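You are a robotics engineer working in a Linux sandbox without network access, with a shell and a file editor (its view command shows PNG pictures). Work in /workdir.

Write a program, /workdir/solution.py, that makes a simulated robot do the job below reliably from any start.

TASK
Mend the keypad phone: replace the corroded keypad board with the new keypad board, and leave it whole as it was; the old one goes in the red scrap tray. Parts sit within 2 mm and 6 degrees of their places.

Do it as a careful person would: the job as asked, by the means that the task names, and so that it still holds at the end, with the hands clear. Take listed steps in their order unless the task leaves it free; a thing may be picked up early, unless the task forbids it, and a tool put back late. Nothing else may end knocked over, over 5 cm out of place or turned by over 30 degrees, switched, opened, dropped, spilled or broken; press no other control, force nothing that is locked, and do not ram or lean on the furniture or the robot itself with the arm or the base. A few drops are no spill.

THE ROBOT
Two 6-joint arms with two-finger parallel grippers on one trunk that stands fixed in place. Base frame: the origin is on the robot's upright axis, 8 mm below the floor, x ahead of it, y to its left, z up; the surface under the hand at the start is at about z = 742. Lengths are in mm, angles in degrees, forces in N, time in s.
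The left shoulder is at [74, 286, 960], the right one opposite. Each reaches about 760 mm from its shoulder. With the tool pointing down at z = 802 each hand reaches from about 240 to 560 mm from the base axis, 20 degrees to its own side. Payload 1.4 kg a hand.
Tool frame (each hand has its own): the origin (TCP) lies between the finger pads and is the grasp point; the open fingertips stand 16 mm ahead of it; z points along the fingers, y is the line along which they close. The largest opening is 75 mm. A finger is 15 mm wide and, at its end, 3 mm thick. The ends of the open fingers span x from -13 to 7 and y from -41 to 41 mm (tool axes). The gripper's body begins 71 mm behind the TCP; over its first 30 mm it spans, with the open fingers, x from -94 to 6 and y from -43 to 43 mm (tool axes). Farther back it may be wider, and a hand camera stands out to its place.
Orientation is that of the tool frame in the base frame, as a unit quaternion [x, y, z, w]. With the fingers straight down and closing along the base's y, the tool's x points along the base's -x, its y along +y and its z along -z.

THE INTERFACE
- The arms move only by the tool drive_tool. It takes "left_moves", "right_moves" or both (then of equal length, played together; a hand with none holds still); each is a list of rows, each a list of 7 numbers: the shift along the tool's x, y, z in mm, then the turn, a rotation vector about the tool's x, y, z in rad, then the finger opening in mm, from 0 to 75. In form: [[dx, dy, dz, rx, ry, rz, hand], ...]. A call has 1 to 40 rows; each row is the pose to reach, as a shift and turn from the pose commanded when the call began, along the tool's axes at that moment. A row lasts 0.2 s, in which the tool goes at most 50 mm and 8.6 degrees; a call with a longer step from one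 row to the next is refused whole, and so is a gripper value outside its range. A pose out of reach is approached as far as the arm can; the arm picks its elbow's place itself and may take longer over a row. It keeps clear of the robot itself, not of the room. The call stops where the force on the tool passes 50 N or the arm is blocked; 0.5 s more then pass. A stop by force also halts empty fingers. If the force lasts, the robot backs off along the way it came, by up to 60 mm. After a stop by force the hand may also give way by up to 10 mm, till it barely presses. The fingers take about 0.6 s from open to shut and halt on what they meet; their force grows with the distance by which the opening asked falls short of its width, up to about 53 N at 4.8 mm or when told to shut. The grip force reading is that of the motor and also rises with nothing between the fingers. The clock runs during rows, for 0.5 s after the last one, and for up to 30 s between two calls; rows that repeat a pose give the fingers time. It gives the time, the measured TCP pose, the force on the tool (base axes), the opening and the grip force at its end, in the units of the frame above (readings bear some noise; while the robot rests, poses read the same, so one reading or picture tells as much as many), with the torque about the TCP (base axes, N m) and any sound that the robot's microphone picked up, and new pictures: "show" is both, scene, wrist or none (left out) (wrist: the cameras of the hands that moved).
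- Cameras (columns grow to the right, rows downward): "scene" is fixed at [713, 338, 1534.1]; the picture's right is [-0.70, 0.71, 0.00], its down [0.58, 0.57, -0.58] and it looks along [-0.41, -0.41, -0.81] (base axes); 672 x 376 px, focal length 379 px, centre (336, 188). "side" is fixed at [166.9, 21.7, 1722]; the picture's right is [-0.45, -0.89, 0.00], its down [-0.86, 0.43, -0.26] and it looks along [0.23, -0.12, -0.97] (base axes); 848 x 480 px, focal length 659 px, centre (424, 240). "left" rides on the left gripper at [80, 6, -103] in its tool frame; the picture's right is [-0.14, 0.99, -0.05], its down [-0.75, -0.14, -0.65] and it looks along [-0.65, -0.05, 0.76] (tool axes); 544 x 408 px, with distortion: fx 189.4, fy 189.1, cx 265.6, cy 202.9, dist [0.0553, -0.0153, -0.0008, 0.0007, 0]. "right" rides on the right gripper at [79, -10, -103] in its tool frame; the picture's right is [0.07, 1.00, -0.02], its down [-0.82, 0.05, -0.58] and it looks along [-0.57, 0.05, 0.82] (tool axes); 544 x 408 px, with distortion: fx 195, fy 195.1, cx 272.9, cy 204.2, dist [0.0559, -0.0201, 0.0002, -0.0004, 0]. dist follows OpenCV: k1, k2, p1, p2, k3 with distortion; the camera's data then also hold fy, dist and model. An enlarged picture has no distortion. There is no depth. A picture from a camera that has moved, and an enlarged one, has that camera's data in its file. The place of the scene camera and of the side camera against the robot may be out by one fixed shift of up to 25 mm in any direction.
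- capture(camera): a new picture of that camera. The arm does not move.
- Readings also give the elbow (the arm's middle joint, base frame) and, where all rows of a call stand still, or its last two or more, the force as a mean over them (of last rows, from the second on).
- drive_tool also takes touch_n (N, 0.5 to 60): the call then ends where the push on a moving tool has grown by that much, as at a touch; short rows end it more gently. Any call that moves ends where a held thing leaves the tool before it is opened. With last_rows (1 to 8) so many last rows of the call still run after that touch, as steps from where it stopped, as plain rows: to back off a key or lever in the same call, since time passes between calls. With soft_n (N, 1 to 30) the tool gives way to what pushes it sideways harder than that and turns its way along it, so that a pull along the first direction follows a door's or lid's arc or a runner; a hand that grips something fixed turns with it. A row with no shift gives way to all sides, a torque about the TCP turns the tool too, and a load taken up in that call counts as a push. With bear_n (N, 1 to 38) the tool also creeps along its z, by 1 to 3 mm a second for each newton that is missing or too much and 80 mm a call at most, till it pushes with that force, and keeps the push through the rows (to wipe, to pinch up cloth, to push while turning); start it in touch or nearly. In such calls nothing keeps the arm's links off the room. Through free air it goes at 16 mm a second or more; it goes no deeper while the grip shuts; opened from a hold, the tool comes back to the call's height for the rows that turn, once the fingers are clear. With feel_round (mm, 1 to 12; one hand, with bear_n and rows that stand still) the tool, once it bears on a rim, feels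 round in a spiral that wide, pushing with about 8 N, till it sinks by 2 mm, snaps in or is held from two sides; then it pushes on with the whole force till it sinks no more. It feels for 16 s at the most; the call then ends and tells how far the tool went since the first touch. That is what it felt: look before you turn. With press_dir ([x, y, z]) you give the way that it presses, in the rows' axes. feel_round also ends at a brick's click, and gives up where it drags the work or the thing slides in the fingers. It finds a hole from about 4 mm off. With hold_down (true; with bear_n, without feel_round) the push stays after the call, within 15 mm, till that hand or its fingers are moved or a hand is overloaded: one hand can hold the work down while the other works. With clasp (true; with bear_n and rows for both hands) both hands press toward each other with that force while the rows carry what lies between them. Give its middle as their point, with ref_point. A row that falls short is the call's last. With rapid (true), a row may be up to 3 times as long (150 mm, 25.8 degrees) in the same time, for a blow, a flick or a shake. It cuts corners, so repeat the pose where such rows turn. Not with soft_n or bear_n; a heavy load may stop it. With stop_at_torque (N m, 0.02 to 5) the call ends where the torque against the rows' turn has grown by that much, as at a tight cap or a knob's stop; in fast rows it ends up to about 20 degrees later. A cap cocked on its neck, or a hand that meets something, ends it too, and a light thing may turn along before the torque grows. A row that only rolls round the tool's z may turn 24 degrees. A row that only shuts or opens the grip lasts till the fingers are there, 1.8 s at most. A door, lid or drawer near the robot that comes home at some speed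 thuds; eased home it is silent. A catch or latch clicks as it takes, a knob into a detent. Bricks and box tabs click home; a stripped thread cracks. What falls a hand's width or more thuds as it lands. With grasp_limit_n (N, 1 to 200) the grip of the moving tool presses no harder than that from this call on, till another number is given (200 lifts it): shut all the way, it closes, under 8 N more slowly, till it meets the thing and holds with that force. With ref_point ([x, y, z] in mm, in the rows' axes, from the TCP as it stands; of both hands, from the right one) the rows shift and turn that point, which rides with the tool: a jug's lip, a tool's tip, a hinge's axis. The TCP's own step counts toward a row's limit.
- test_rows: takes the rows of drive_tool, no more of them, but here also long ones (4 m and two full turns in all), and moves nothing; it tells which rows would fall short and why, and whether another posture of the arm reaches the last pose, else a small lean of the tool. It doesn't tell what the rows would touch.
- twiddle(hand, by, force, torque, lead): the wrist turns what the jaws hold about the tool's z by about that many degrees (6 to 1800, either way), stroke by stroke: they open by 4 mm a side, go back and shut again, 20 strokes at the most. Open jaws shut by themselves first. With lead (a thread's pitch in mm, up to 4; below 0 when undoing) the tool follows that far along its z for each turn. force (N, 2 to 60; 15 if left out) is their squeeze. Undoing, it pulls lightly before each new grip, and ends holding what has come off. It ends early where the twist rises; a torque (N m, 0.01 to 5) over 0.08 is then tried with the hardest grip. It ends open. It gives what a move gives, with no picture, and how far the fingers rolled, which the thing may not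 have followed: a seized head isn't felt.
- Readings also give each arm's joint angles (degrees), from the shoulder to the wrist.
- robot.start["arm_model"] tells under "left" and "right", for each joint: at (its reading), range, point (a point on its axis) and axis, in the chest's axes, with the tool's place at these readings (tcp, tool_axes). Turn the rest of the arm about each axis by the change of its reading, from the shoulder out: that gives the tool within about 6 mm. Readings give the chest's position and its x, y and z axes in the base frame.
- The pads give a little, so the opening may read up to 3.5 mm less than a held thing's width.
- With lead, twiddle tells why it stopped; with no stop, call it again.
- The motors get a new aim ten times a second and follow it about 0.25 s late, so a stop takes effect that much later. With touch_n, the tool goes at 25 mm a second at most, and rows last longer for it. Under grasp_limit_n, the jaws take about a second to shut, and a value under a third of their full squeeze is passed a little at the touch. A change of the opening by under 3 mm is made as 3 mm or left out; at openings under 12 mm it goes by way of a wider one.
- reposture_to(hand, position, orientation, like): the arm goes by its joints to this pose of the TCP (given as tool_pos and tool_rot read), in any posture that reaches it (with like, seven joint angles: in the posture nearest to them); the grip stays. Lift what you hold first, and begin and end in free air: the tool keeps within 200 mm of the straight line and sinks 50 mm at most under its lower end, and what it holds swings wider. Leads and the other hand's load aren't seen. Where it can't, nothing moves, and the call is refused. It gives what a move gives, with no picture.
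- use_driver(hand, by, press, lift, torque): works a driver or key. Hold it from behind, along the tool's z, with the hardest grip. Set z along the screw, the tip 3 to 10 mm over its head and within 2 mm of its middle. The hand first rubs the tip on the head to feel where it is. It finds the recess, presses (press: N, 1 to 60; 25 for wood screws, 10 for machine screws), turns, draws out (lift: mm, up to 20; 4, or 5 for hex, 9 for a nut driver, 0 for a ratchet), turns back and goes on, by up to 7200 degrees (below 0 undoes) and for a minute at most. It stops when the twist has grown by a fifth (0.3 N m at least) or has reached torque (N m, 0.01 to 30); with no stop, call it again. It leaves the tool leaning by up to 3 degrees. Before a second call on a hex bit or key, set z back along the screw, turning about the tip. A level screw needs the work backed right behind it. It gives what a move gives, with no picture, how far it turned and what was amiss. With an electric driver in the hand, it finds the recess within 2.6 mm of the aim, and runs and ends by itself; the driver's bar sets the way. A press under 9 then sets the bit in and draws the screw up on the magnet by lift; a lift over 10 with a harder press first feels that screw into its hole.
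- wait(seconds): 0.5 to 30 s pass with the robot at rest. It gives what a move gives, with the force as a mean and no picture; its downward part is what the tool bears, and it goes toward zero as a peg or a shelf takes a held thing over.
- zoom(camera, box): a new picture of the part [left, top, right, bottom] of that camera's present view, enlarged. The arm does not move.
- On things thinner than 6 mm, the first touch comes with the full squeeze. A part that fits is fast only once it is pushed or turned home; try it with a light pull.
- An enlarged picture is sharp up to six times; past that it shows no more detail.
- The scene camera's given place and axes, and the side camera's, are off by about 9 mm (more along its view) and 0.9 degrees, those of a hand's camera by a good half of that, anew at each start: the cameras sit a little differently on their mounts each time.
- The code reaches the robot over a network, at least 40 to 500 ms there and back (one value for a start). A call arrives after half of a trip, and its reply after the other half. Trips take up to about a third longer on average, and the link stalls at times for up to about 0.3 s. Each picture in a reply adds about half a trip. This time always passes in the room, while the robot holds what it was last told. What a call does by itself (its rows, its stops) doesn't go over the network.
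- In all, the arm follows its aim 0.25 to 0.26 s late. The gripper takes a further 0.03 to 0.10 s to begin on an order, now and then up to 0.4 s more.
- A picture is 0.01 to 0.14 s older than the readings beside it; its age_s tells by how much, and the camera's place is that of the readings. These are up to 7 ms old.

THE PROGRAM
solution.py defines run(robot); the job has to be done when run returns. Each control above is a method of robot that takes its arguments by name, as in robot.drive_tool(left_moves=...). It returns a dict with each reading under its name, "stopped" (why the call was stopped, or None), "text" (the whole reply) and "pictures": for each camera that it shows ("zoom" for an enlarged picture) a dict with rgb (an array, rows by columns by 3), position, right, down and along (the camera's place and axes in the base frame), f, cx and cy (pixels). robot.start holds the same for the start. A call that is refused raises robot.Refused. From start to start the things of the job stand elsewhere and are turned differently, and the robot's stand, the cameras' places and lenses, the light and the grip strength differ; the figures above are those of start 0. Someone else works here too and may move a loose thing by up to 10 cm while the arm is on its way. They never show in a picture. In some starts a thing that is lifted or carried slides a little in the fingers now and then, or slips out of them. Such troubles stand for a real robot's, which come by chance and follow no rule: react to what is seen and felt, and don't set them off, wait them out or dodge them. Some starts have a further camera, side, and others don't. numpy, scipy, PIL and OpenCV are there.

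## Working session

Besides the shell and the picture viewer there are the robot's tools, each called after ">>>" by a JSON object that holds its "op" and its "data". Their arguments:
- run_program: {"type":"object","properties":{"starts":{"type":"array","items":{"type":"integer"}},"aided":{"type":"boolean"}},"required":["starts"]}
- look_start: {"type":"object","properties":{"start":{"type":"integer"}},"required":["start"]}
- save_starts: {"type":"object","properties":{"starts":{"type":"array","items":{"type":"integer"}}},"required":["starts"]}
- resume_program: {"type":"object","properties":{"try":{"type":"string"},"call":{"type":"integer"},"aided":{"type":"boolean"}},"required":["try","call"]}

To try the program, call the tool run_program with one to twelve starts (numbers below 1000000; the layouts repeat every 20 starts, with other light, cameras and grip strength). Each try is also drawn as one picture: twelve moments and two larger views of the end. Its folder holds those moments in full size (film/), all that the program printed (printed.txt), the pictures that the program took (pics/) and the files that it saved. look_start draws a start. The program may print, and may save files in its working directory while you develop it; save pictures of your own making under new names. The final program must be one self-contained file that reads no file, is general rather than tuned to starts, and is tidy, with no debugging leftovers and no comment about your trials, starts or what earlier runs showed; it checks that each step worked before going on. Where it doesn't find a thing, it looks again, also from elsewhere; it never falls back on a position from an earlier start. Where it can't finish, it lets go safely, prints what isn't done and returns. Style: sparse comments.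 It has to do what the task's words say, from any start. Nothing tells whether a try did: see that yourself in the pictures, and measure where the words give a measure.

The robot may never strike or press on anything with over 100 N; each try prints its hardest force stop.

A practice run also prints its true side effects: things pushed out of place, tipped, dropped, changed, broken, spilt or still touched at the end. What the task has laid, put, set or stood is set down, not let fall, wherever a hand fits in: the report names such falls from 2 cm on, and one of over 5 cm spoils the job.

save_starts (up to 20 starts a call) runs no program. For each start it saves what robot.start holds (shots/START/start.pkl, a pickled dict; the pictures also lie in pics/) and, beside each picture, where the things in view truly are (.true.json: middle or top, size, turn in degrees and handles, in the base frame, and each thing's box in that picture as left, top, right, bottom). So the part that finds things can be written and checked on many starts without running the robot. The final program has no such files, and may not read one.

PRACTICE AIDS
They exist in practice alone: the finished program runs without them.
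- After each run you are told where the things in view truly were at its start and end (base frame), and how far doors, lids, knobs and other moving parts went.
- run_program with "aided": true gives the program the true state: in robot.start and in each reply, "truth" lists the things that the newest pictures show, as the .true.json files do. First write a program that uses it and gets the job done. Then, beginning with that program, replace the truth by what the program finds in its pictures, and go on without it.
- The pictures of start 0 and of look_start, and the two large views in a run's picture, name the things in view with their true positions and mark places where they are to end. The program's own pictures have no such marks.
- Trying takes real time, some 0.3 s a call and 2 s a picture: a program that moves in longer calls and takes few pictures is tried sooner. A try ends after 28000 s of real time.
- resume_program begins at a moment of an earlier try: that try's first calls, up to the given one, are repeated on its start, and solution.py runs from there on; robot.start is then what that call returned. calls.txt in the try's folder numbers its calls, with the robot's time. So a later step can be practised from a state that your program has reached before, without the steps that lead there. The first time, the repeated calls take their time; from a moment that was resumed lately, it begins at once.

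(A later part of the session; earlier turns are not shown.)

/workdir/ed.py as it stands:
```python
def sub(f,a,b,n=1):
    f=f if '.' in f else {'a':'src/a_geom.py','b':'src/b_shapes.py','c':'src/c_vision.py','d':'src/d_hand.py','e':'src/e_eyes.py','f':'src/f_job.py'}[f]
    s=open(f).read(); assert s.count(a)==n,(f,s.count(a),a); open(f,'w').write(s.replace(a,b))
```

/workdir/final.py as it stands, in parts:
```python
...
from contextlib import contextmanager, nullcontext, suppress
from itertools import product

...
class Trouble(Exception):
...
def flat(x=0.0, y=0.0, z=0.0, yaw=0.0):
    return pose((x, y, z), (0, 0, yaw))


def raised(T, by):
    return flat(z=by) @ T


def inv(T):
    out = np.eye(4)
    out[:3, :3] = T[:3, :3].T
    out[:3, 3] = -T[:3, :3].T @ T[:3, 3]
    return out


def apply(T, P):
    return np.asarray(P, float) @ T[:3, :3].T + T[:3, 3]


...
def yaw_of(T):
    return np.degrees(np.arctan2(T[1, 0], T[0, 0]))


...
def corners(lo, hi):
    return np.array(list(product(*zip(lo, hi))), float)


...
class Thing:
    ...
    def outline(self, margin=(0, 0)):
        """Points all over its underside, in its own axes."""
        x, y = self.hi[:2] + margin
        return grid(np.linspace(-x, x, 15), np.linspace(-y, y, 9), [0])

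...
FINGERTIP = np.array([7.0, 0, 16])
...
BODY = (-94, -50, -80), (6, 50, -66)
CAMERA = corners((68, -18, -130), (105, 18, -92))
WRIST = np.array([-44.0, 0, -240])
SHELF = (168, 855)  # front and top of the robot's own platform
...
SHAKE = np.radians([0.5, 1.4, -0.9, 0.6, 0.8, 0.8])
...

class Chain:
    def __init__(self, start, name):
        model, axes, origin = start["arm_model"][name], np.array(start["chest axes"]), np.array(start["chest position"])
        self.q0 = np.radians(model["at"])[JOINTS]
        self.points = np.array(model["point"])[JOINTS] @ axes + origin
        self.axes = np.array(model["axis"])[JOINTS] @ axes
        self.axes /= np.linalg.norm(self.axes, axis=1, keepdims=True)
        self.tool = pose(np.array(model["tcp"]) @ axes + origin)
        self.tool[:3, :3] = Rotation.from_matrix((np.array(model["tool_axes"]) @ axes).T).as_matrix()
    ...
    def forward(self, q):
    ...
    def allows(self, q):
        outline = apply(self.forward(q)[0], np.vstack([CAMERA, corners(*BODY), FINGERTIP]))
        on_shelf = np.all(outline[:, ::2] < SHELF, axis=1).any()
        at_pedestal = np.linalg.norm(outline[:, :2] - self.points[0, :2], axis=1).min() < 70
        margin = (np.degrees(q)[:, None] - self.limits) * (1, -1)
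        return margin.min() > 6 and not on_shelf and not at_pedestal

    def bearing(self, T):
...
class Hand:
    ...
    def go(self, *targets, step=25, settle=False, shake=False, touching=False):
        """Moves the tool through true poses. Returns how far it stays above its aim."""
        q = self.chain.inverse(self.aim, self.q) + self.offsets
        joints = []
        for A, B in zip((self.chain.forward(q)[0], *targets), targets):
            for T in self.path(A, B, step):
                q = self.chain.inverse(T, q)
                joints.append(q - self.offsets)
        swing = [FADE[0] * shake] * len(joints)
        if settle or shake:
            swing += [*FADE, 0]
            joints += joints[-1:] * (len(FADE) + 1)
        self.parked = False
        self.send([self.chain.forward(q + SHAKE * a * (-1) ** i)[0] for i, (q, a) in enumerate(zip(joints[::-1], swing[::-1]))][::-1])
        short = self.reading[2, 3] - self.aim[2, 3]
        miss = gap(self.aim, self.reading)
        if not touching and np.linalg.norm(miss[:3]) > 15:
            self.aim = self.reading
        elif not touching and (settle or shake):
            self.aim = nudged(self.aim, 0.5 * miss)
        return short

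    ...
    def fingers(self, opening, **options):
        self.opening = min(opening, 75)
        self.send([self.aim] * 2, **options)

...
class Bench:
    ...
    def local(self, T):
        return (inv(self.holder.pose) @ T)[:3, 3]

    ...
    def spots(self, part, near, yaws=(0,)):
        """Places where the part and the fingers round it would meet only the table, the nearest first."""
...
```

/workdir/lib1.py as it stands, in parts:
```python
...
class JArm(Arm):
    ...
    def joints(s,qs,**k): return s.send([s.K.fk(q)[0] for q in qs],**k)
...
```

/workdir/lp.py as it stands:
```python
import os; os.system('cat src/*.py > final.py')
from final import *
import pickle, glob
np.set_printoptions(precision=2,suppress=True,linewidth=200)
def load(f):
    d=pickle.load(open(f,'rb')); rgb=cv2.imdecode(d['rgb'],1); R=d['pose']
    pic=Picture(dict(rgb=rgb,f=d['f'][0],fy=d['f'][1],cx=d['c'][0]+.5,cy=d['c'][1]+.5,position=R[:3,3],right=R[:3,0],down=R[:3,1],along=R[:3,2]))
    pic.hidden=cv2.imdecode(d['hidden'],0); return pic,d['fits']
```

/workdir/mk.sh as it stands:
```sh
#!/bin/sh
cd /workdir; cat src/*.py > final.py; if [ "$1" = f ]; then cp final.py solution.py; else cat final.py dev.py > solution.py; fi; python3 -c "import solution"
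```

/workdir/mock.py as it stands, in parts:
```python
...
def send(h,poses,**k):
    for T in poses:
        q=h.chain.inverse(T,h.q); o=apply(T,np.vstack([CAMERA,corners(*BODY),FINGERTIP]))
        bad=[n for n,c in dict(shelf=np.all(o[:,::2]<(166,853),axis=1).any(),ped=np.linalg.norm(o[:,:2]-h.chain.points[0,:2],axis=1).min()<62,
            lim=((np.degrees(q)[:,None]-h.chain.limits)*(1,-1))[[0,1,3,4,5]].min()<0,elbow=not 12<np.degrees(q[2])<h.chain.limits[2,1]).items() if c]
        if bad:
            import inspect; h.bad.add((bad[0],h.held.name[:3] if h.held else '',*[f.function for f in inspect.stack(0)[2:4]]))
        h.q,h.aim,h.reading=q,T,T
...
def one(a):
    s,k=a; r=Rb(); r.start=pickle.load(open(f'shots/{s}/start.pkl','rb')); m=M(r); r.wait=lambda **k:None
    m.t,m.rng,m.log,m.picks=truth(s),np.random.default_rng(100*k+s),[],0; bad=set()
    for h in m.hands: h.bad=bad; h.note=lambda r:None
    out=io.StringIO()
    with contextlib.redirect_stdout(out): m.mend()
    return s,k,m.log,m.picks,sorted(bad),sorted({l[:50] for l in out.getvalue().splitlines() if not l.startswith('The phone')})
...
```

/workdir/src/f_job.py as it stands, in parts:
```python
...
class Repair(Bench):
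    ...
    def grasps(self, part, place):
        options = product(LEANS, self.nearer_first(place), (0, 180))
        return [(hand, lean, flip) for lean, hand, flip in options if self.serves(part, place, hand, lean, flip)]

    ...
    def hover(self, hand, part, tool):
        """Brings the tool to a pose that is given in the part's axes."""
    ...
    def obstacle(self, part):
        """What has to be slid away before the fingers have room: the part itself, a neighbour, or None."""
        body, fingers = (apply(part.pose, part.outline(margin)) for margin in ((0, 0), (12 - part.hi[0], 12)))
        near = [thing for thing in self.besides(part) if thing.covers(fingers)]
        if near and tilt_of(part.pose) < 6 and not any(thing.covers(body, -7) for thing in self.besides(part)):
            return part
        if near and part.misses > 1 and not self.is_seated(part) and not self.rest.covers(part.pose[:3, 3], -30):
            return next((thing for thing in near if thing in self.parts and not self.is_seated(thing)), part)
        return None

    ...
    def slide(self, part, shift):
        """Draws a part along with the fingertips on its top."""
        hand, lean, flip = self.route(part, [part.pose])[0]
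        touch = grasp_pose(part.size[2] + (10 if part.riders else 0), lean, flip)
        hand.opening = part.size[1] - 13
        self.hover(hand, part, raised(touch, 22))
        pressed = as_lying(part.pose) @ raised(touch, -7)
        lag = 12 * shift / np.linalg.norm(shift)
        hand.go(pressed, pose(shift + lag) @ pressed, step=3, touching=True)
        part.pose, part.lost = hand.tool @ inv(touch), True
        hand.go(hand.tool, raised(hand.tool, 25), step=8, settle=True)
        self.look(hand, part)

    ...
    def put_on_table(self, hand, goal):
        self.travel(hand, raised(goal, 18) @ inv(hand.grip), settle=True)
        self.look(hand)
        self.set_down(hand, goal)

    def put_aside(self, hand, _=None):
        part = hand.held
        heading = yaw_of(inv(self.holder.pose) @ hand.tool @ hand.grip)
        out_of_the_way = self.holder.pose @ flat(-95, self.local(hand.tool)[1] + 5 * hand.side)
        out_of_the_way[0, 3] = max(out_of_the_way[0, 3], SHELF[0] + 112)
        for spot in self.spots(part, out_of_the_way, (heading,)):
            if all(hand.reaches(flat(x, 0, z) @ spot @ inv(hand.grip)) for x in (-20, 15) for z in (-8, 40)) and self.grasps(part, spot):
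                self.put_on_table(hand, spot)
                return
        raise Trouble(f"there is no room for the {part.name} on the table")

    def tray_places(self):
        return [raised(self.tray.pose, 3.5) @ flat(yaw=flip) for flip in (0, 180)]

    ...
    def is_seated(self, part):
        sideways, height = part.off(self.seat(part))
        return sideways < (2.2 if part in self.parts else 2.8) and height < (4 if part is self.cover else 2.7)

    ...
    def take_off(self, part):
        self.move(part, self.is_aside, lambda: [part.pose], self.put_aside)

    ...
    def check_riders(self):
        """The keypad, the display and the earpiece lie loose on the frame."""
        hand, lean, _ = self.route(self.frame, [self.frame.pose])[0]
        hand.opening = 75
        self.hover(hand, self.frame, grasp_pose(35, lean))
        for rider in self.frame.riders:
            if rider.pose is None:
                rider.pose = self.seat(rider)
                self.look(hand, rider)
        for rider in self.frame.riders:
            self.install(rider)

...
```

```bash
cd /workdir && cat > e_.py <<'EOF'
from ed import sub
sub('d','''CAMERA = corners((68, -18, -130), (105, 18, -92))
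''','''CAMERA = (68, -18, -130), (105, 18, -92)
HAND_HULL = np.vstack([corners(*CAMERA), corners(*BODY), FINGERTIP])
''')
sub('d','''        outline = apply(self.forward(q)[0], np.vstack([CAMERA, corners(*BODY), FINGERTIP]))
        on_shelf = np.all(outline[:, ::2] < SHELF, axis=1).any()
        at_pedestal = np.linalg.norm(outline[:, :2] - self.points[0, :2], axis=1).min() < 70
        margin = (np.degrees(q)[:, None] - self.limits) * (1, -1)
        return margin.min() > 6 and not on_shelf and not at_pedestal
''','''        T = self.forward(q)[0]
        at_pedestal = np.linalg.norm(apply(T, HAND_HULL)[:, :2] - self.points[0, :2], axis=1).min() < 70
        margin = (np.degrees(q)[:, None] - self.limits) * (1, -1)
        return margin.min() > 6 and np.allclose(off_shelf(T), T) and not at_pedestal
''')
sub('d','''class Chain:''','''def off_shelf(T):
    """The nearest pose in which the hand is clear of the platform."""
    depths = SHELF - apply(T, HAND_HULL)[:, ::2]
    x, z = depths[np.all(depths > 0, axis=1)].max(axis=0, initial=0)
    return (flat(x) if x < z else flat(z=z)) @ T


class Chain:''')
sub('d','''        self.send([self.chain.forward(q + SHAKE * a * (-1) ** i)[0] for i, (q, a) in enumerate(zip(joints[::-1], swing[::-1]))][::-1])
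''','''        signs = (-1) ** np.arange(len(joints))[::-1]
        self.send([off_shelf(self.chain.forward(q + SHAKE * a)[0]) for q, a in zip(joints, signs * swing)])
''')
sub('mock.py','np.vstack([CAMERA,corners(*BODY),FINGERTIP])','HAND_HULL')
s=open('src/f_job.py').read()
a=s.index('    def put_aside('); b=s.index('    def tray_places(')
s=s[:a]+'''    def aside(self, part, side=0, turns=(0,)):
        """Free spots for a part, first those on the robot's side of the lane along which things are carried."""
        near = self.holder.pose @ flat(-95, self.local(part.pose)[1] + 5 * side)
        near[0, 3] = max(near[0, 3], SHELF[0] + 112)
        return self.spots(part, near, yaw_of(inv(self.holder.pose) @ part.pose) + np.array(turns))

    def put_aside(self, hand, _=None):
        part = hand.held
        part.pose = hand.tool @ hand.grip
        for reserve, turns in ((18, (0,)), (3, (0, 45, -45, 90, -90))):
            for spot in self.aside(part, hand.side, turns):
                tools = (flat(x, 0, z) @ spot @ inv(hand.grip) for x in (-reserve, reserve) for z in (-8, 40))
                if all(map(hand.reaches, tools)) and self.grasps(part, spot):
                    self.put_on_table(hand, spot)
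                    return
        raise Trouble(f"there is no room for the {part.name} on the table")

'''+s[b:]
open('src/f_job.py','w').write(s)
sub('f','''self.is_aside, lambda: [part.pose], self.put_aside)''','''self.is_aside, lambda: list(islice(self.aside(part), 20)) or [part.pose], self.put_aside)''')
sub('a','import product','import islice, product')
sub('f','''thing in self.parts and not self.is_seated(thing)), part)''','''thing in self.parts and not (thing.lost or self.is_seated(thing))), part)''')
sub('f','''        hand.opening = part.size[1] - 13
        self.hover(hand, part, raised(touch, 22))
''','''        hand.opening = 75
        self.hover(hand, part, raised(touch, 22))
        hand.fingers(part.size[1] - 13)
''')
EOF
python3 e_.py;  time OMP_NUM_THREADS=1 python3 mock.py 8 2>&1 | tail -50 | cut -c1-220
```

```text
0 [7, 7, 7, 7, 7, 7, 7, 7] ['fro -95,-105', 'mid -95,105', 'cor 46,292', 'new -80,-210']
1 [6, 6, 6, 6, 6, 6, 6, 6] ['fro -95,105', 'mid -95,-104', 'cor 38,315']
2 [7, 7, 7, 7, 7, 7, 7, 7] ['fro -65,-105', 'mid -50,105', 'cor 111,231', 'new 25,-210']
3 [7, 7, 7, 7, 7, 7, 7, 7] ['fro -95,105', 'mid -95,-105', 'cor 118,304', 'new 9,-195']
4 [7, 6, 6, 7, 6, 6, 7, 7] ['fro -4,105', 'mid 10,-104', 'cor 10,225', 'cor 82,300']
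5 [6, 6, 6, 6, 6, 6, 6, 6] ['fro -124,-105', 'mid -95,104', 'cor 107,355']
6 [7, 7, 7, 7, 7, 7, 7, 7] ['fro -50,-105', 'mid -35,104', 'cor 95,341', 'new 25,-209']
7 [6, 7, 6, 6, 6, 6, 6, 6] ['fro -65,105', 'mid -20,-104', 'cor 96,327']
8 [7, 7, 7, 7, 7, 7, 7, 7] ['fro -80,104', 'mid -80,-104', 'cor 53,333', 'new 25,-150']
9 [6, 6, 6, 6, 6, 6, 6, 6] ['fro -65,105', 'mid -20,-104', 'cor 70,296']
10 [7, 7, 7, 7, 7, 7, 7, 7] ['fro -95,105', 'mid -95,-105', 'cor 1,265', 'new 25,-180']
11 [6, 6, 6, 6, 6, 6, 6, 6] ['fro -80,104', 'mid -80,-105', 'cor -2,316']
12 [6, 6, 6, 6, 6, 6, 6, 6] ['fro -95,-104', 'mid -80,105', 'cor 20,346']
13 [6, 6, 6, 6, 6, 6, 6, 6] ['fro -50,104', 'mid -35,180', 'cor 111,320']
14 [7, 7, 7, 7, 7, 7, 7, 7] ['fro -94,104', 'mid -94,-105', 'cor 201,323', 'new -140,-209']
15 [7, 7, 7, 7, 7, 7, 7, 7] ['fro -65,-105', 'mid -35,105', 'cor 160,352', 'new -35,-225']
16 [7, 7, 7, 7, 7, 7, 7, 7] ['fro -20,105', 'mid -20,-105', 'cor 128,320', 'new -50,-210']
17 [7, 7, 7, 7, 7, 7, 7, 7] ['fro -65,105', 'mid -50,-105', 'cor 53,251', 'new -35,-210']
18 [6, 6, 6, 6, 6, 6, 6, 6] ['fro -95,-105', 'mid -94,105', 'cor 5,309']
19 [7, 7, 7, 7, 7, 7, 7, 7] ['fro -95,-104', 'mid -95,105', 'cor 92,277', 'new 25,-165']
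real	3m25.020s
user	6m46.137s
sys	0m0.401s
```

```bash
cd /workdir && time OMP_NUM_THREADS=1 python3 mock.py 5 move 2>&1 | tail -40 | cut -c1-330
```

```text
real	2m7.911s
user	4m13.261s
sys	0m0.305s
```

```bash
cd /workdir && grep -c "def off_shelf" src/d_hand.py && grep -c "def aside" src/f_job.py && rm -rf bak/src042 && cp -r src bak/src042 && ./mk.sh && tail -3 solution.py | cut -c1-80 && OMP_NUM_THREADS=1 python3 - <<'EOF'
import sys; sys.argv=['x','1','move']
import mock
for s in (4,5): print(mock.one((s,1)))
EOF
```

```text
1
1
    except Exception: print("CRASH",traceback.format_exc().replace("Traceback","
    print('END t',round(_CLK[0]),'cpu',round(time.process_time()))
    print('='*2400)
(4, 1, ['fro -20,105', 'mid 10,-104', 'mv scr 366,265', 'cor 41,338', 'mv new 331,-498', 'mv mid 338,-240', 'mv fro 237,71'], 6, [], [])
(5, 1, ['fro -125,-104', 'mid -95,105', 'mv scr 449,329', 'cor 45,387', 'mv new 538,-264', 'mv mid 381,107', 'mv fro 319,-131'], 6, [], [])
```

>>> {"op": "run_program", "data": {"starts": [40,41,42,43,44,45,47,49,53,54]}}

```text
start 40: the program ran to its end; ended at 594 s after 206 calls; force stops 0; side effects: none; picture: runs/042_start40/film.png
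truly, at the start (base frame, mm): new keypad board middle [394.0, -358.0, 752.0], turned 97.0 degrees; grey rubber keypad middle [374.0, -99.0, 772.0], turned -101.0 degrees; small phone display middle [420.0, -108.0, 770.0], turned -101.0 degrees; black back shell middle [398.0, -104.0, 759.0], turned -101.0 degrees; orange front cover middle [398.0, -104.0, 766.0], turned -101.0 degrees; scrap top [499.0, 174.0, 746.0], turned -106.0 degrees; narrow board rest middle [389.0, -360.0, 746.0], turned -90.0 degrees; red scrap tray middle [499.0, 174.0, 755.0], turned -106.0 degrees; leaflet middle [632.0, -152.0, 877.0], turned -102.0 degrees
truly, at the end (base frame, mm): new keypad board middle [398.0, -104.0, 761.0], turned -101.0 degrees; white mid frame middle [398.0, -104.0, 766.0], turned -101.0 degrees; grey rubber keypad middle [375.0, -100.0, 772.0], turned -102.0 degrees; small phone display middle [420.0, -109.0, 770.0], turned -101.0 degrees; gold earpiece middle [448.0, -114.0, 770.0], turned -101.0 degrees; black back shell middle [398.0, -104.0, 759.0], turned -101.0 degrees; orange front cover middle [398.0, -104.0, 766.0], turned -101.0 degrees; corroded keypad board middle [500.0, 175.0, 748.0], turned -106.0 degrees; scrap top [499.0, 174.0, 746.0], turned -106.0 degrees; narrow board rest middle [389.0, -360.0, 746.0], turned -90.0 degrees; red scrap tray middle [499.0, 174.0, 755.0], turned -106.0 degrees
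.0 t0.0) err [-3.   1.6 -3.9] [-0.2  0.6  0.5] short -3.7 F [-0.2  0.  -0.1]  e119
END t 594 cpu 8
=============================================================================================================================================================================================================================================================================================================================================================================================================================================================================================================================================================================================================================================================================================================================================================================================================================================================================================================================================================================================================================================================================================================================================================================================================================================================================================================================================================================================================================================================================================================================================================================================================================================================================================================================================================================================================================================================================================================================================================================================================================================================================================================================================================================================================================================================================================================================================================================================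===================================================================================================

start 41: the program ran to its end; ended at 598 s after 218 calls; force stops 0; side effects: none; picture: runs/042_start41/film.png
truly, at the start (base frame, mm): new keypad board middle [455.0, -299.0, 746.0], turned -54.0 degrees; grey rubber keypad middle [370.0, 7.0, 764.0], turned -91.0 degrees; small phone display middle [415.0, 6.0, 762.0], turned -91.0 degrees; black back shell middle [393.0, 7.0, 753.0], turned -91.0 degrees; orange front cover middle [393.0, 7.0, 759.0], turned -91.0 degrees; scrap top [437.0, 322.0, 740.0], turned -70.0 degrees; red scrap tray middle [437.0, 322.0, 749.0], turned -70.0 degrees; narrow board rest middle [459.0, -298.0, 740.0], turned -48.0 degrees; leaflet middle [694.0, 16.0, 875.0], turned -89.0 degrees
truly, at the end (base frame, mm): new keypad board middle [393.0, 6.0, 754.0], turned -90.0 degrees; grey rubber keypad middle [370.0, 7.0, 764.0], turned -90.0 degrees; small phone display middle [415.0, 6.0, 762.0], turned -90.0 degrees; black back shell middle [393.0, 7.0, 753.0], turned -91.0 degrees; orange front cover middle [393.0, 7.0, 759.0], turned -91.0 degrees; corroded keypad board middle [441.0, 321.0, 742.0], turned -70.0 degrees; scrap top [437.0, 322.0, 740.0], turned -70.0 degrees; red scrap tray middle [437.0, 322.0, 749.0], turned -70.0 degrees; narrow board rest middle [459.0, -298.0, 740.0], turned -48.0 degrees; privacy film pack middle [136.0, -671.0, 644.0], turned -1.0 degrees; screen glass pack middle [131.0, -702.0, 646.0], turned -2.0 degrees
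truly, parts that move: bottom right small parts cabinet drawer slides from 0 (shut) to 125 (open) mm: 0 at the start, 0 to 0 on the way, 0 at the end
.0 t0.0) err [-1.9 -1.7 -3.6] [ 0.1  1.  -0.4] short -3.5 F [-0.4 -1.1 -1.4]  e120
END t 598 cpu 8
======================================================================================================================================================================================================================================================================================================================================================================================================================================================================================================================================================================================================================================================================================================================================================================================================================================================================================================================================================================================================================================================================================================================================================================================================================================================================================================================================================================================================================================================================================================================================================================================================================================================================================================================================================================================================================================================================================================================================================================================================================================================================================================================================================================================================================================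==========================================================================================================================================================================================================================================================

start 42: the program ran to its end; ended at 564 s after 222 calls; force stops 0; side effects: none; picture: runs/042_start42/film.png
truly, at the start (base frame, mm): new keypad board middle [523.0, -307.0, 746.0], turned 98.0 degrees; grey rubber keypad middle [323.0, -42.0, 764.0], turned -91.0 degrees; small phone display middle [367.0, -43.0, 763.0], turned -91.0 degrees; black back shell middle [345.0, -42.0, 753.0], turned -91.0 degrees; orange front cover middle [345.0, -42.0, 759.0], turned -91.0 degrees; scrap top [461.0, 188.0, 740.0], turned -106.0 degrees; red scrap tray middle [461.0, 188.0, 749.0], turned -106.0 degrees; narrow board rest middle [519.0, -308.0, 740.0], turned -109.0 degrees; leaflet middle [647.0, -30.0, 871.0], turned -93.0 degrees
truly, at the end (base frame, mm): new keypad board middle [345.0, -42.0, 754.0], turned -91.0 degrees; white mid frame middle [345.0, -42.0, 759.0], turned -91.0 degrees; grey rubber keypad middle [323.0, -42.0, 764.0], turned -91.0 degrees; small phone display middle [367.0, -42.0, 763.0], turned -91.0 degrees; gold earpiece middle [395.0, -43.0, 763.0], turned -91.0 degrees; black back shell middle [345.0, -42.0, 753.0], turned -91.0 degrees; orange front cover middle [345.0, -42.0, 759.0], turned -91.0 degrees; corroded keypad board middle [463.0, 191.0, 742.0], turned -106.0 degrees; scrap top [464.0, 192.0, 740.0], turned -106.0 degrees; coiled cable middle [307.0, 678.0, 907.0]; narrow board rest middle [519.0, -308.0, 740.0], turned -109.0 degrees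; red scrap tray middle [464.0, 192.0, 749.0], turned -106.0 degrees; bottom right small parts cabinet drawer middle [535.0, 690.0, 930.0], slid to 0.0 (shut 0.0, open 125.0); third right small parts cabinet drawer middle [535.0, 690.0, 1003.0], slid to 0.0 (shut 0.0, open 125.0); second right small parts cabinet drawer middle [535.0, 690.0, 1076.0], slid to 0.0 (shut 0.0, open 125.0)
truly, parts that move: bottom right small parts cabinet drawer slides from 0 (shut) to 125 (open) mm: 0 at the start, 0 to 0 on the way, 0 at the end; third right small parts cabinet drawer slides from 0 (shut) to 125 (open) mm: 0 at the start, 0 to 0 on the way, 0 at the end; second right small parts cabinet drawer slides from 0 (shut) to 125 (open) mm: 0 at the start, 0 to 0 on the way, 0 at the end
 y0.0 t0.0) err [-2.2  1.4 -3.5] [0.1 0.7 0.4] short -3.6 F [ 0.   1.3 -0.6]  e120
END t 564 cpu 8
===================================================================================================================================================================================================================================================================================================================================================================================================================================================================================================================================================================================================================================================================================================================================================================================================================================================================================================================================================================================================================================================================================================================================================================================================================================================================================================================================================================================================================================================================================================================================================================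=============================================================================================================================================================================================================================================================================================================================================================================================================================================================================================================================================================================================================================================================================================================================================================================================================================================================================================================================

start 43: the program ran to its end; ended at 575 s after 203 calls; force stops 0; side effects: none; picture: runs/042_start43/film.png
truly, at the start (base frame, mm): new keypad board middle [573.0, -173.0, 741.0], turned 90.0 degrees; grey rubber keypad middle [386.0, 85.0, 760.0], turned -85.0 degrees; small phone display middle [432.0, 89.0, 759.0], turned -85.0 degrees; black back shell middle [409.0, 87.0, 748.0], turned -85.0 degrees; orange front cover middle [409.0, 87.0, 755.0], turned -85.0 degrees; scrap top [501.0, 401.0, 736.0], turned -107.0 degrees; narrow board rest middle [569.0, -178.0, 736.0], turned -90.0 degrees; red scrap tray middle [501.0, 401.0, 744.0], turned -107.0 degrees; leaflet middle [680.0, 105.0, 865.0], turned -75.0 degrees
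truly, at the end (base frame, mm): new keypad board middle [410.0, 87.0, 750.0], turned -85.0 degrees; grey rubber keypad middle [387.0, 85.0, 760.0], turned -84.0 degrees; small phone display middle [432.0, 89.0, 758.0], turned -85.0 degrees; black back shell middle [410.0, 87.0, 748.0], turned -85.0 degrees; orange front cover middle [410.0, 87.0, 755.0], turned -85.0 degrees; corroded keypad board middle [503.0, 403.0, 738.0], turned -107.0 degrees; scrap top [500.0, 402.0, 736.0], turned -107.0 degrees; red scrap tray middle [500.0, 402.0, 744.0], turned -107.0 degrees; privacy film pack middle [220.0, -612.0, 640.0], turned 5.0 degrees; screen glass pack middle [218.0, -643.0, 640.0], turned 4.0 degrees; earpiece pack middle [212.0, -675.0, 629.0], turned 5.0 degrees; privacy film pack middle [235.0, -701.0, 635.0], turned 4.0 degrees; narrow board rest middle [569.0, -178.0, 736.0], turned -90.0 degrees; lens guard pack middle [232.0, -730.0, 633.0], turned 5.0 degrees
0 t0.0) err [-0.2  0.2 -2.6] [ 0.1  0.7 -0.1] short -2.7 F [ 0.7 -0.1 -1.1]  e119
END t 575 cpu 10
==============================================================================================================================================================================================================================================================================================================================================================================================================================================================================================================================================================================================================================================================================================================================================================================================================================================================================================================================================================================================================================================================================================================================================================================================================================================================================================================================================================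==================================================================================================================================================================================================================================================================================================================================================================================================================================================================================================================================================================================================================================================================================================================================================================================================================================================================================================================================================================================================================================================================================================================================

start 44: the program ran to its end; ended at 617 s after 238 calls; force stops 0; side effects: none; picture: runs/042_start44/film.png
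truly, at the start (base frame, mm): new keypad board middle [321.0, -403.0, 753.0], turned -95.0 degrees; grey rubber keypad middle [269.0, -70.0, 772.0], turned -95.0 degrees; small phone display middle [314.0, -74.0, 770.0], turned -95.0 degrees; black back shell middle [292.0, -72.0, 760.0], turned -95.0 degrees; orange front cover middle [292.0, -72.0, 767.0], turned -95.0 degrees; scrap top [400.0, 220.0, 747.0], turned -148.0 degrees; red scrap tray middle [400.0, 220.0, 755.0], turned -148.0 degrees; leaflet middle [516.0, -99.0, 870.0], turned -102.0 degrees; narrow board rest middle [327.0, -401.0, 748.0], turned -95.0 degrees
truly, at the end (base frame, mm): new keypad board middle [293.0, -72.0, 762.0], turned -95.0 degrees; white mid frame middle [293.0, -72.0, 766.0], turned -95.0 degrees; grey rubber keypad middle [270.0, -71.0, 772.0], turned -95.0 degrees; small phone display middle [315.0, -74.0, 770.0], turned -95.0 degrees; gold earpiece middle [342.0, -77.0, 770.0], turned -95.0 degrees; black back shell middle [292.0, -72.0, 760.0], turned -95.0 degrees; orange front cover middle [292.0, -72.0, 767.0], turned -95.0 degrees; corroded keypad board middle [405.0, 215.0, 749.0], turned -148.0 degrees; scrap top [400.0, 220.0, 747.0], turned -148.0 degrees; narrow board rest middle [327.0, -401.0, 748.0], turned -95.0 degrees; coiled cable middle [347.0, 634.0, 915.0]; red scrap tray middle [400.0, 220.0, 755.0], turned -148.0 degrees; bottom right small parts cabinet drawer middle [537.0, 644.0, 937.0], slid to 0.0 (shut 0.0, open 125.0); third right small parts cabinet drawer middle [537.0, 644.0, 1010.0], slid to 0.0 (shut 0.0, open 125.0); leaflet middle [516.0, -99.0, 870.0], turned -102.0 degrees; second right small parts cabinet drawer middle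 [537.0, 644.0, 1083.0], slid to 0.0 (shut 0.0, open 125.0)
truly, parts that move: bottom right small parts cabinet drawer slides from 0 (shut) to 125 (open) mm: 0 at the start, 0 to 0 on the way, 0 at the end; third right small parts cabinet drawer slides from 0 (shut) to 125 (open) mm: 0 at the start, 0 to 0 on the way, 0 at the end; second right small parts cabinet drawer slides from 0 (shut) to 125 (open) mm: 0 at the start, 0 to 0 on the way, 0 at the end
 y0.0 t0.0) err [-1.4  1.3 -1.7] [0.2 0.  0.2] short -1.7 F [-0.3  1.7 -1.6]  e118
END t 617 cpu 9
===========================================================================================================================================================================================================================================================================================================================================================================================================================================================================================================================================================================================================================================================================================================================================================================================================================================================================================================================================================================================================================================================================================================================================================================================================================================================================================================================================================================================================================================================================================================================================================================================================================================================================================================================================================================================================================================================================================================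=====================================================================================================================================================================================================================================================================================================================================================================================================================================================================================================================================================================================

start 45: the program ran to its end; ended at 529 s after 208 calls; force stops 0; side effects: none; picture: runs/042_start45/film.png
truly, at the start (base frame, mm): new keypad board middle [520.0, -190.0, 736.0], turned -75.0 degrees; grey rubber keypad middle [457.0, -71.0, 754.0], turned -79.0 degrees; small phone display middle [500.0, -63.0, 752.0], turned -79.0 degrees; black back shell middle [479.0, -67.0, 742.0], turned -79.0 degrees; orange front cover middle [479.0, -67.0, 749.0], turned -79.0 degrees; scrap top [517.0, 303.0, 730.0], turned -95.0 degrees; narrow board rest middle [515.0, -192.0, 730.0], turned -45.0 degrees; red scrap tray middle [517.0, 303.0, 738.0], turned -95.0 degrees
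truly, at the end (base frame, mm): new keypad board middle [480.0, -67.0, 744.0], turned -79.0 degrees; grey rubber keypad middle [458.0, -71.0, 754.0], turned -79.0 degrees; small phone display middle [501.0, -63.0, 752.0], turned -79.0 degrees; black back shell middle [479.0, -67.0, 742.0], turned -79.0 degrees; orange front cover middle [479.0, -67.0, 749.0], turned -80.0 degrees; corroded keypad board middle [520.0, 303.0, 732.0], turned -95.0 degrees; scrap top [517.0, 303.0, 730.0], turned -95.0 degrees; coiled cable middle [299.0, 667.0, 897.0]; red scrap tray middle [517.0, 303.0, 738.0], turned -95.0 degrees; narrow board rest middle [515.0, -192.0, 730.0], turned -45.0 degrees; bottom right small parts cabinet drawer middle [520.0, 688.0, 920.0], slid to 0.0 (shut 0.0, open 125.0); third right small parts cabinet drawer middle [520.0, 688.0, 993.0], slid to 0.0 (shut 0.0, open 125.0); second right small parts cabinet drawer middle [520.0, 688.0, 1066.0], slid to 0.0 (shut 0.0, open 125.0)
truly, parts that move: bottom right small parts cabinet drawer slides from 0 (shut) to 125 (open) mm: 0 at the start, 0 to 0 on the way, 0 at the end; third right small parts cabinet drawer slides from 0 (shut) to 125 (open) mm: 0 at the start, 0 to 0 on the way, 0 at the end; second right small parts cabinet drawer slides from 0 (shut) to 125 (open) mm: 0 at the start, 0 to 0 on the way, 0 at the end; top drawer slides from 0 (shut) to 475 (open) mm: 0 at the start, 0 to 0 on the way, 0 at the end
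1 y0.0 t0.0) err [ 3.3 -0.4  0.1] [ 0.4 -0.1  0.2] short 0.1 F [2.2 0.5 0.3]  e120
END t 529 cpu 8
=============================================================================================================================================================================================================================================================================================================================================================================================================================================================================================================================================================================================================================================================================================================================================================================================================================================================================================================================================================================================================================================================================================================================================================================================================================================================================================================================================================================================================================================================================================================================================================================================================================================================================================================================================================================================================================================================================================================================================================================================================================================================================================================================================================================================================================================================================================================================================================================================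===================================================================================================

start 47: the program ran to its end; ended at 467 s after 192 calls; force stops 0; side effects: none; picture: runs/042_start47/film.png
truly, at the start (base frame, mm): new keypad board middle [313.0, -505.0, 743.0], turned 113.0 degrees; grey rubber keypad middle [326.0, -189.0, 762.0], turned -102.0 degrees; small phone display middle [371.0, -199.0, 760.0], turned -102.0 degrees; black back shell middle [349.0, -194.0, 750.0], turned -102.0 degrees; orange front cover middle [349.0, -194.0, 756.0], turned -102.0 degrees; scrap top [511.0, 106.0, 737.0], turned -111.0 degrees; narrow board rest middle [315.0, -502.0, 737.0], turned -52.0 degrees; red scrap tray middle [511.0, 106.0, 745.0], turned -111.0 degrees; leaflet middle [598.0, -229.0, 866.0], turned -105.0 degrees
truly, at the end (base frame, mm): new keypad board middle [349.0, -194.0, 751.0], turned -102.0 degrees; white mid frame middle [349.0, -194.0, 756.0], turned -102.0 degrees; grey rubber keypad middle [327.0, -190.0, 762.0], turned -103.0 degrees; small phone display middle [371.0, -199.0, 760.0], turned -102.0 degrees; gold earpiece middle [399.0, -205.0, 760.0], turned -103.0 degrees; black back shell middle [349.0, -194.0, 750.0], turned -102.0 degrees; orange front cover middle [349.0, -194.0, 756.0], turned -102.0 degrees; corroded keypad board middle [512.0, 108.0, 739.0], turned -111.0 degrees; scrap top [514.0, 107.0, 737.0], turned -111.0 degrees; narrow board rest middle [315.0, -502.0, 737.0], turned -52.0 degrees; coiled cable middle [443.0, 557.0, 904.0]; leaflet middle [598.0, -229.0, 866.0], turned -105.0 degrees; red scrap tray middle [514.0, 107.0, 745.0], turned -111.0 degrees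; top drawer middle [573.0, 658.0, 777.0], slid to 0.0 (shut 0.0, open 475.0); third right small parts cabinet drawer middle [679.0, 486.0, 1000.0], slid to 0.0 (shut 0.0, open 125.0)
truly, parts that move: top drawer slides from 0 (shut) to 475 (open) mm: 0 at the start, 0 to 0 on the way, 0 at the end; third right small parts cabinet drawer slides from 0 (shut) to 125 (open) mm: 0 at the start, 0 to 0 on the way, 0 at the end; bottom right small parts cabinet drawer slides from 0 (shut) to 125 (open) mm: 0 at the start, 0 to 0 on the way, 0 at the end
.0 t0.0) err [-1.   1.9 -4.4] [-0.1  0.8  0.2] short -4.4 F [ 0.2  0.4 -0.6]  e120
END t 467 cpu 7
============================================================================================================================================================================================================================================================================================================================================================================================================================================================================================================================================================================================================================================================================================================================================================================================================================================================================================================================================================================================================================================================================================================================================================================================================================================================================================================================================================================================================================================================================================================================================================================================================================================================================================================================================================================================================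====================================================================================================================================================================================================================================================================================================================================================================================================================================================================================================================================================================================================================================================================================

start 49: the program ran to its end; ended at 532 s after 223 calls; force stops 0; side effects: none; picture: runs/042_start49/film.png
truly, at the start (base frame, mm): new keypad board middle [455.0, -394.0, 742.0], turned -100.0 degrees; grey rubber keypad middle [321.0, -40.0, 760.0], turned -104.0 degrees; small phone display middle [364.0, -51.0, 758.0], turned -104.0 degrees; black back shell middle [343.0, -46.0, 748.0], turned -104.0 degrees; orange front cover middle [343.0, -46.0, 754.0], turned -104.0 degrees; scrap top [483.0, 225.0, 736.0], turned -155.0 degrees; red scrap tray middle [483.0, 225.0, 744.0], turned -155.0 degrees; narrow board rest middle [452.0, -390.0, 736.0], turned -99.0 degrees; leaflet middle [634.0, -104.0, 866.0], turned -108.0 degrees
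truly, at the end (base frame, mm): grey rubber keypad middle [321.0, -41.0, 760.0], turned -104.0 degrees; small phone display middle [364.0, -52.0, 758.0], turned -104.0 degrees; black back shell middle [343.0, -46.0, 748.0], turned -104.0 degrees; orange front cover middle [343.0, -46.0, 754.0], turned -104.0 degrees; corroded keypad board middle [483.0, 226.0, 737.0], turned -155.0 degrees; scrap top [483.0, 225.0, 736.0], turned -155.0 degrees; narrow board rest middle [452.0, -390.0, 736.0], turned -99.0 degrees; red scrap tray middle [483.0, 225.0, 744.0], turned -155.0 degrees
 y0.0 t0.0) err [-0.7  0.5 -3.2] [0.3 0.5 0.2] short -3.2 F [-0.5 -0.2 -1.8]  e120
END t 532 cpu 8
=============================================================================================================================================================================================================================================================================================================================================================================================================================================================================================================================================================================================================================================================================================================================================================================================================================================================================================================================================================================================================================================================================================================================================================================================================================================================================================================================================================================================================================================================================================================================================================================================================================================================================================================================================================================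===================================================================================================================================================================================================================================================================================================================================================================================================================================================================================================================================================================================================================================================================================================================

start 53: the program ran to its end; ended at 1344 s after 882 calls; force stops 0; side effects: none; picture: runs/042_start53/film.png
truly, at the start (base frame, mm): new keypad board middle [335.0, -173.0, 748.0], turned -79.0 degrees; grey rubber keypad middle [284.0, 18.0, 766.0], turned -100.0 degrees; small phone display middle [327.0, 11.0, 764.0], turned -100.0 degrees; black back shell middle [306.0, 14.0, 755.0], turned -100.0 degrees; orange front cover middle [306.0, 14.0, 761.0], turned -100.0 degrees; scrap top [471.0, 310.0, 743.0], turned -92.0 degrees; narrow board rest middle [332.0, -175.0, 743.0], turned -53.0 degrees; leaflet middle [542.0, -31.0, 881.0], turned -100.0 degrees; red scrap tray middle [471.0, 310.0, 751.0], turned -92.0 degrees
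truly, at the end (base frame, mm): new keypad board middle [335.0, -173.0, 748.0], turned -79.0 degrees; black back shell middle [294.0, -61.0, 758.0], turned 76.0 degrees; orange front cover middle [294.0, -60.0, 751.0], turned 76.0 degrees; scrap top [471.0, 310.0, 743.0], turned -92.0 degrees; red scrap tray middle [471.0, 310.0, 751.0], turned -92.0 degrees; narrow board rest middle [332.0, -175.0, 743.0], turned -53.0 degrees
truly, parts that move: bottom right small parts cabinet drawer slides from 0 (shut) to 125 (open) mm: 0 at the start, 0 to 0 on the way, 0 at the end; third right small parts cabinet drawer slides from 0 (shut) to 125 (open) mm: 0 at the start, 0 to 0 on the way, 0 at the end
y0.0 t0.0) err [ 0.7 -0.8  0.4] [0.  0.3 0. ] short 0.4 F [ 1.9  0.7 -0.1]  e118
END t 1344 cpu 95
===================================================================================================================================================================================================================================================================================================================================================================================================================================================================================================================================================================================================================================================================================================================================================================================================================================================================================================================================================================================================================================================================================================================================================================================================================================================================================================================================================================================================================================================================================================================================================================================================================================================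=============================================================================================================================================================================================================================================================================================================================================================================================================================================================================================================================================================================================================================================================================================================================================================================================================================================

start 54: the program ran to its end; ended at 724 s after 259 calls; force stops 0; side effects: none; picture: runs/042_start54/film.png
truly, at the start (base frame, mm): new keypad board middle [494.0, -241.0, 749.0], turned 96.0 degrees; grey rubber keypad middle [400.0, 99.0, 767.0], turned -84.0 degrees; small phone display middle [443.0, 104.0, 766.0], turned -84.0 degrees; black back shell middle [422.0, 102.0, 756.0], turned -84.0 degrees; orange front cover middle [422.0, 102.0, 762.0], turned -84.0 degrees; scrap top [589.0, 445.0, 744.0], turned -72.0 degrees; narrow board rest middle [493.0, -237.0, 744.0], turned -86.0 degrees; leaflet middle [652.0, 122.0, 878.0], turned -81.0 degrees
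truly, at the end (base frame, mm): new keypad board middle [422.0, 102.0, 758.0], turned -84.0 degrees; white mid frame middle [422.0, 102.0, 762.0], turned -83.0 degrees; grey rubber keypad middle [400.0, 100.0, 767.0], turned -83.0 degrees; small phone display middle [443.0, 104.0, 766.0], turned -84.0 degrees; gold earpiece middle [470.0, 107.0, 766.0], turned -83.0 degrees; black back shell middle [422.0, 102.0, 756.0], turned -84.0 degrees; orange front cover middle [422.0, 102.0, 762.0], turned -83.0 degrees; corroded keypad board middle [590.0, 447.0, 746.0], turned -71.0 degrees; scrap top [589.0, 445.0, 744.0], turned -72.0 degrees; privacy film pack middle [249.0, -602.0, 647.0], turned 6.0 degrees; narrow board rest middle [493.0, -237.0, 744.0], turned -86.0 degrees; screen glass pack middle [248.0, -633.0, 649.0], turned 5.0 degrees; red scrap tray middle [589.0, 445.0, 752.0], turned -72.0 degrees; earpiece pack middle [243.0, -665.0, 634.0], turned 6.0 degrees; privacy film pack middle [266.0, -690.0, 643.0], turned 5.0 degrees; lens guard pack middle [264.0, -719.0, 641.0], turned 6.0 degrees
0 t0.0) err [-0.5 -1.8 -1.1] [-0.2  0.2 -0.3] short -1.1 F [ 2.1  0.4 -0.4]  e118
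END t 724 cpu 10
===============================================================================================================================================================================================================================================================================================================================================================================================================================================================================================================================================================================================================================================================================================================================================================================================================================================================================================================================================================================================================================================================================================================================================================================================================================================================================================================================================================================================================================================================================================================================================================================================================================================================================================================================================================================================================================================================================================================================================================================================================================================================================================================================================================================================================================================================================================================================================================================================================================================================================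=================
```

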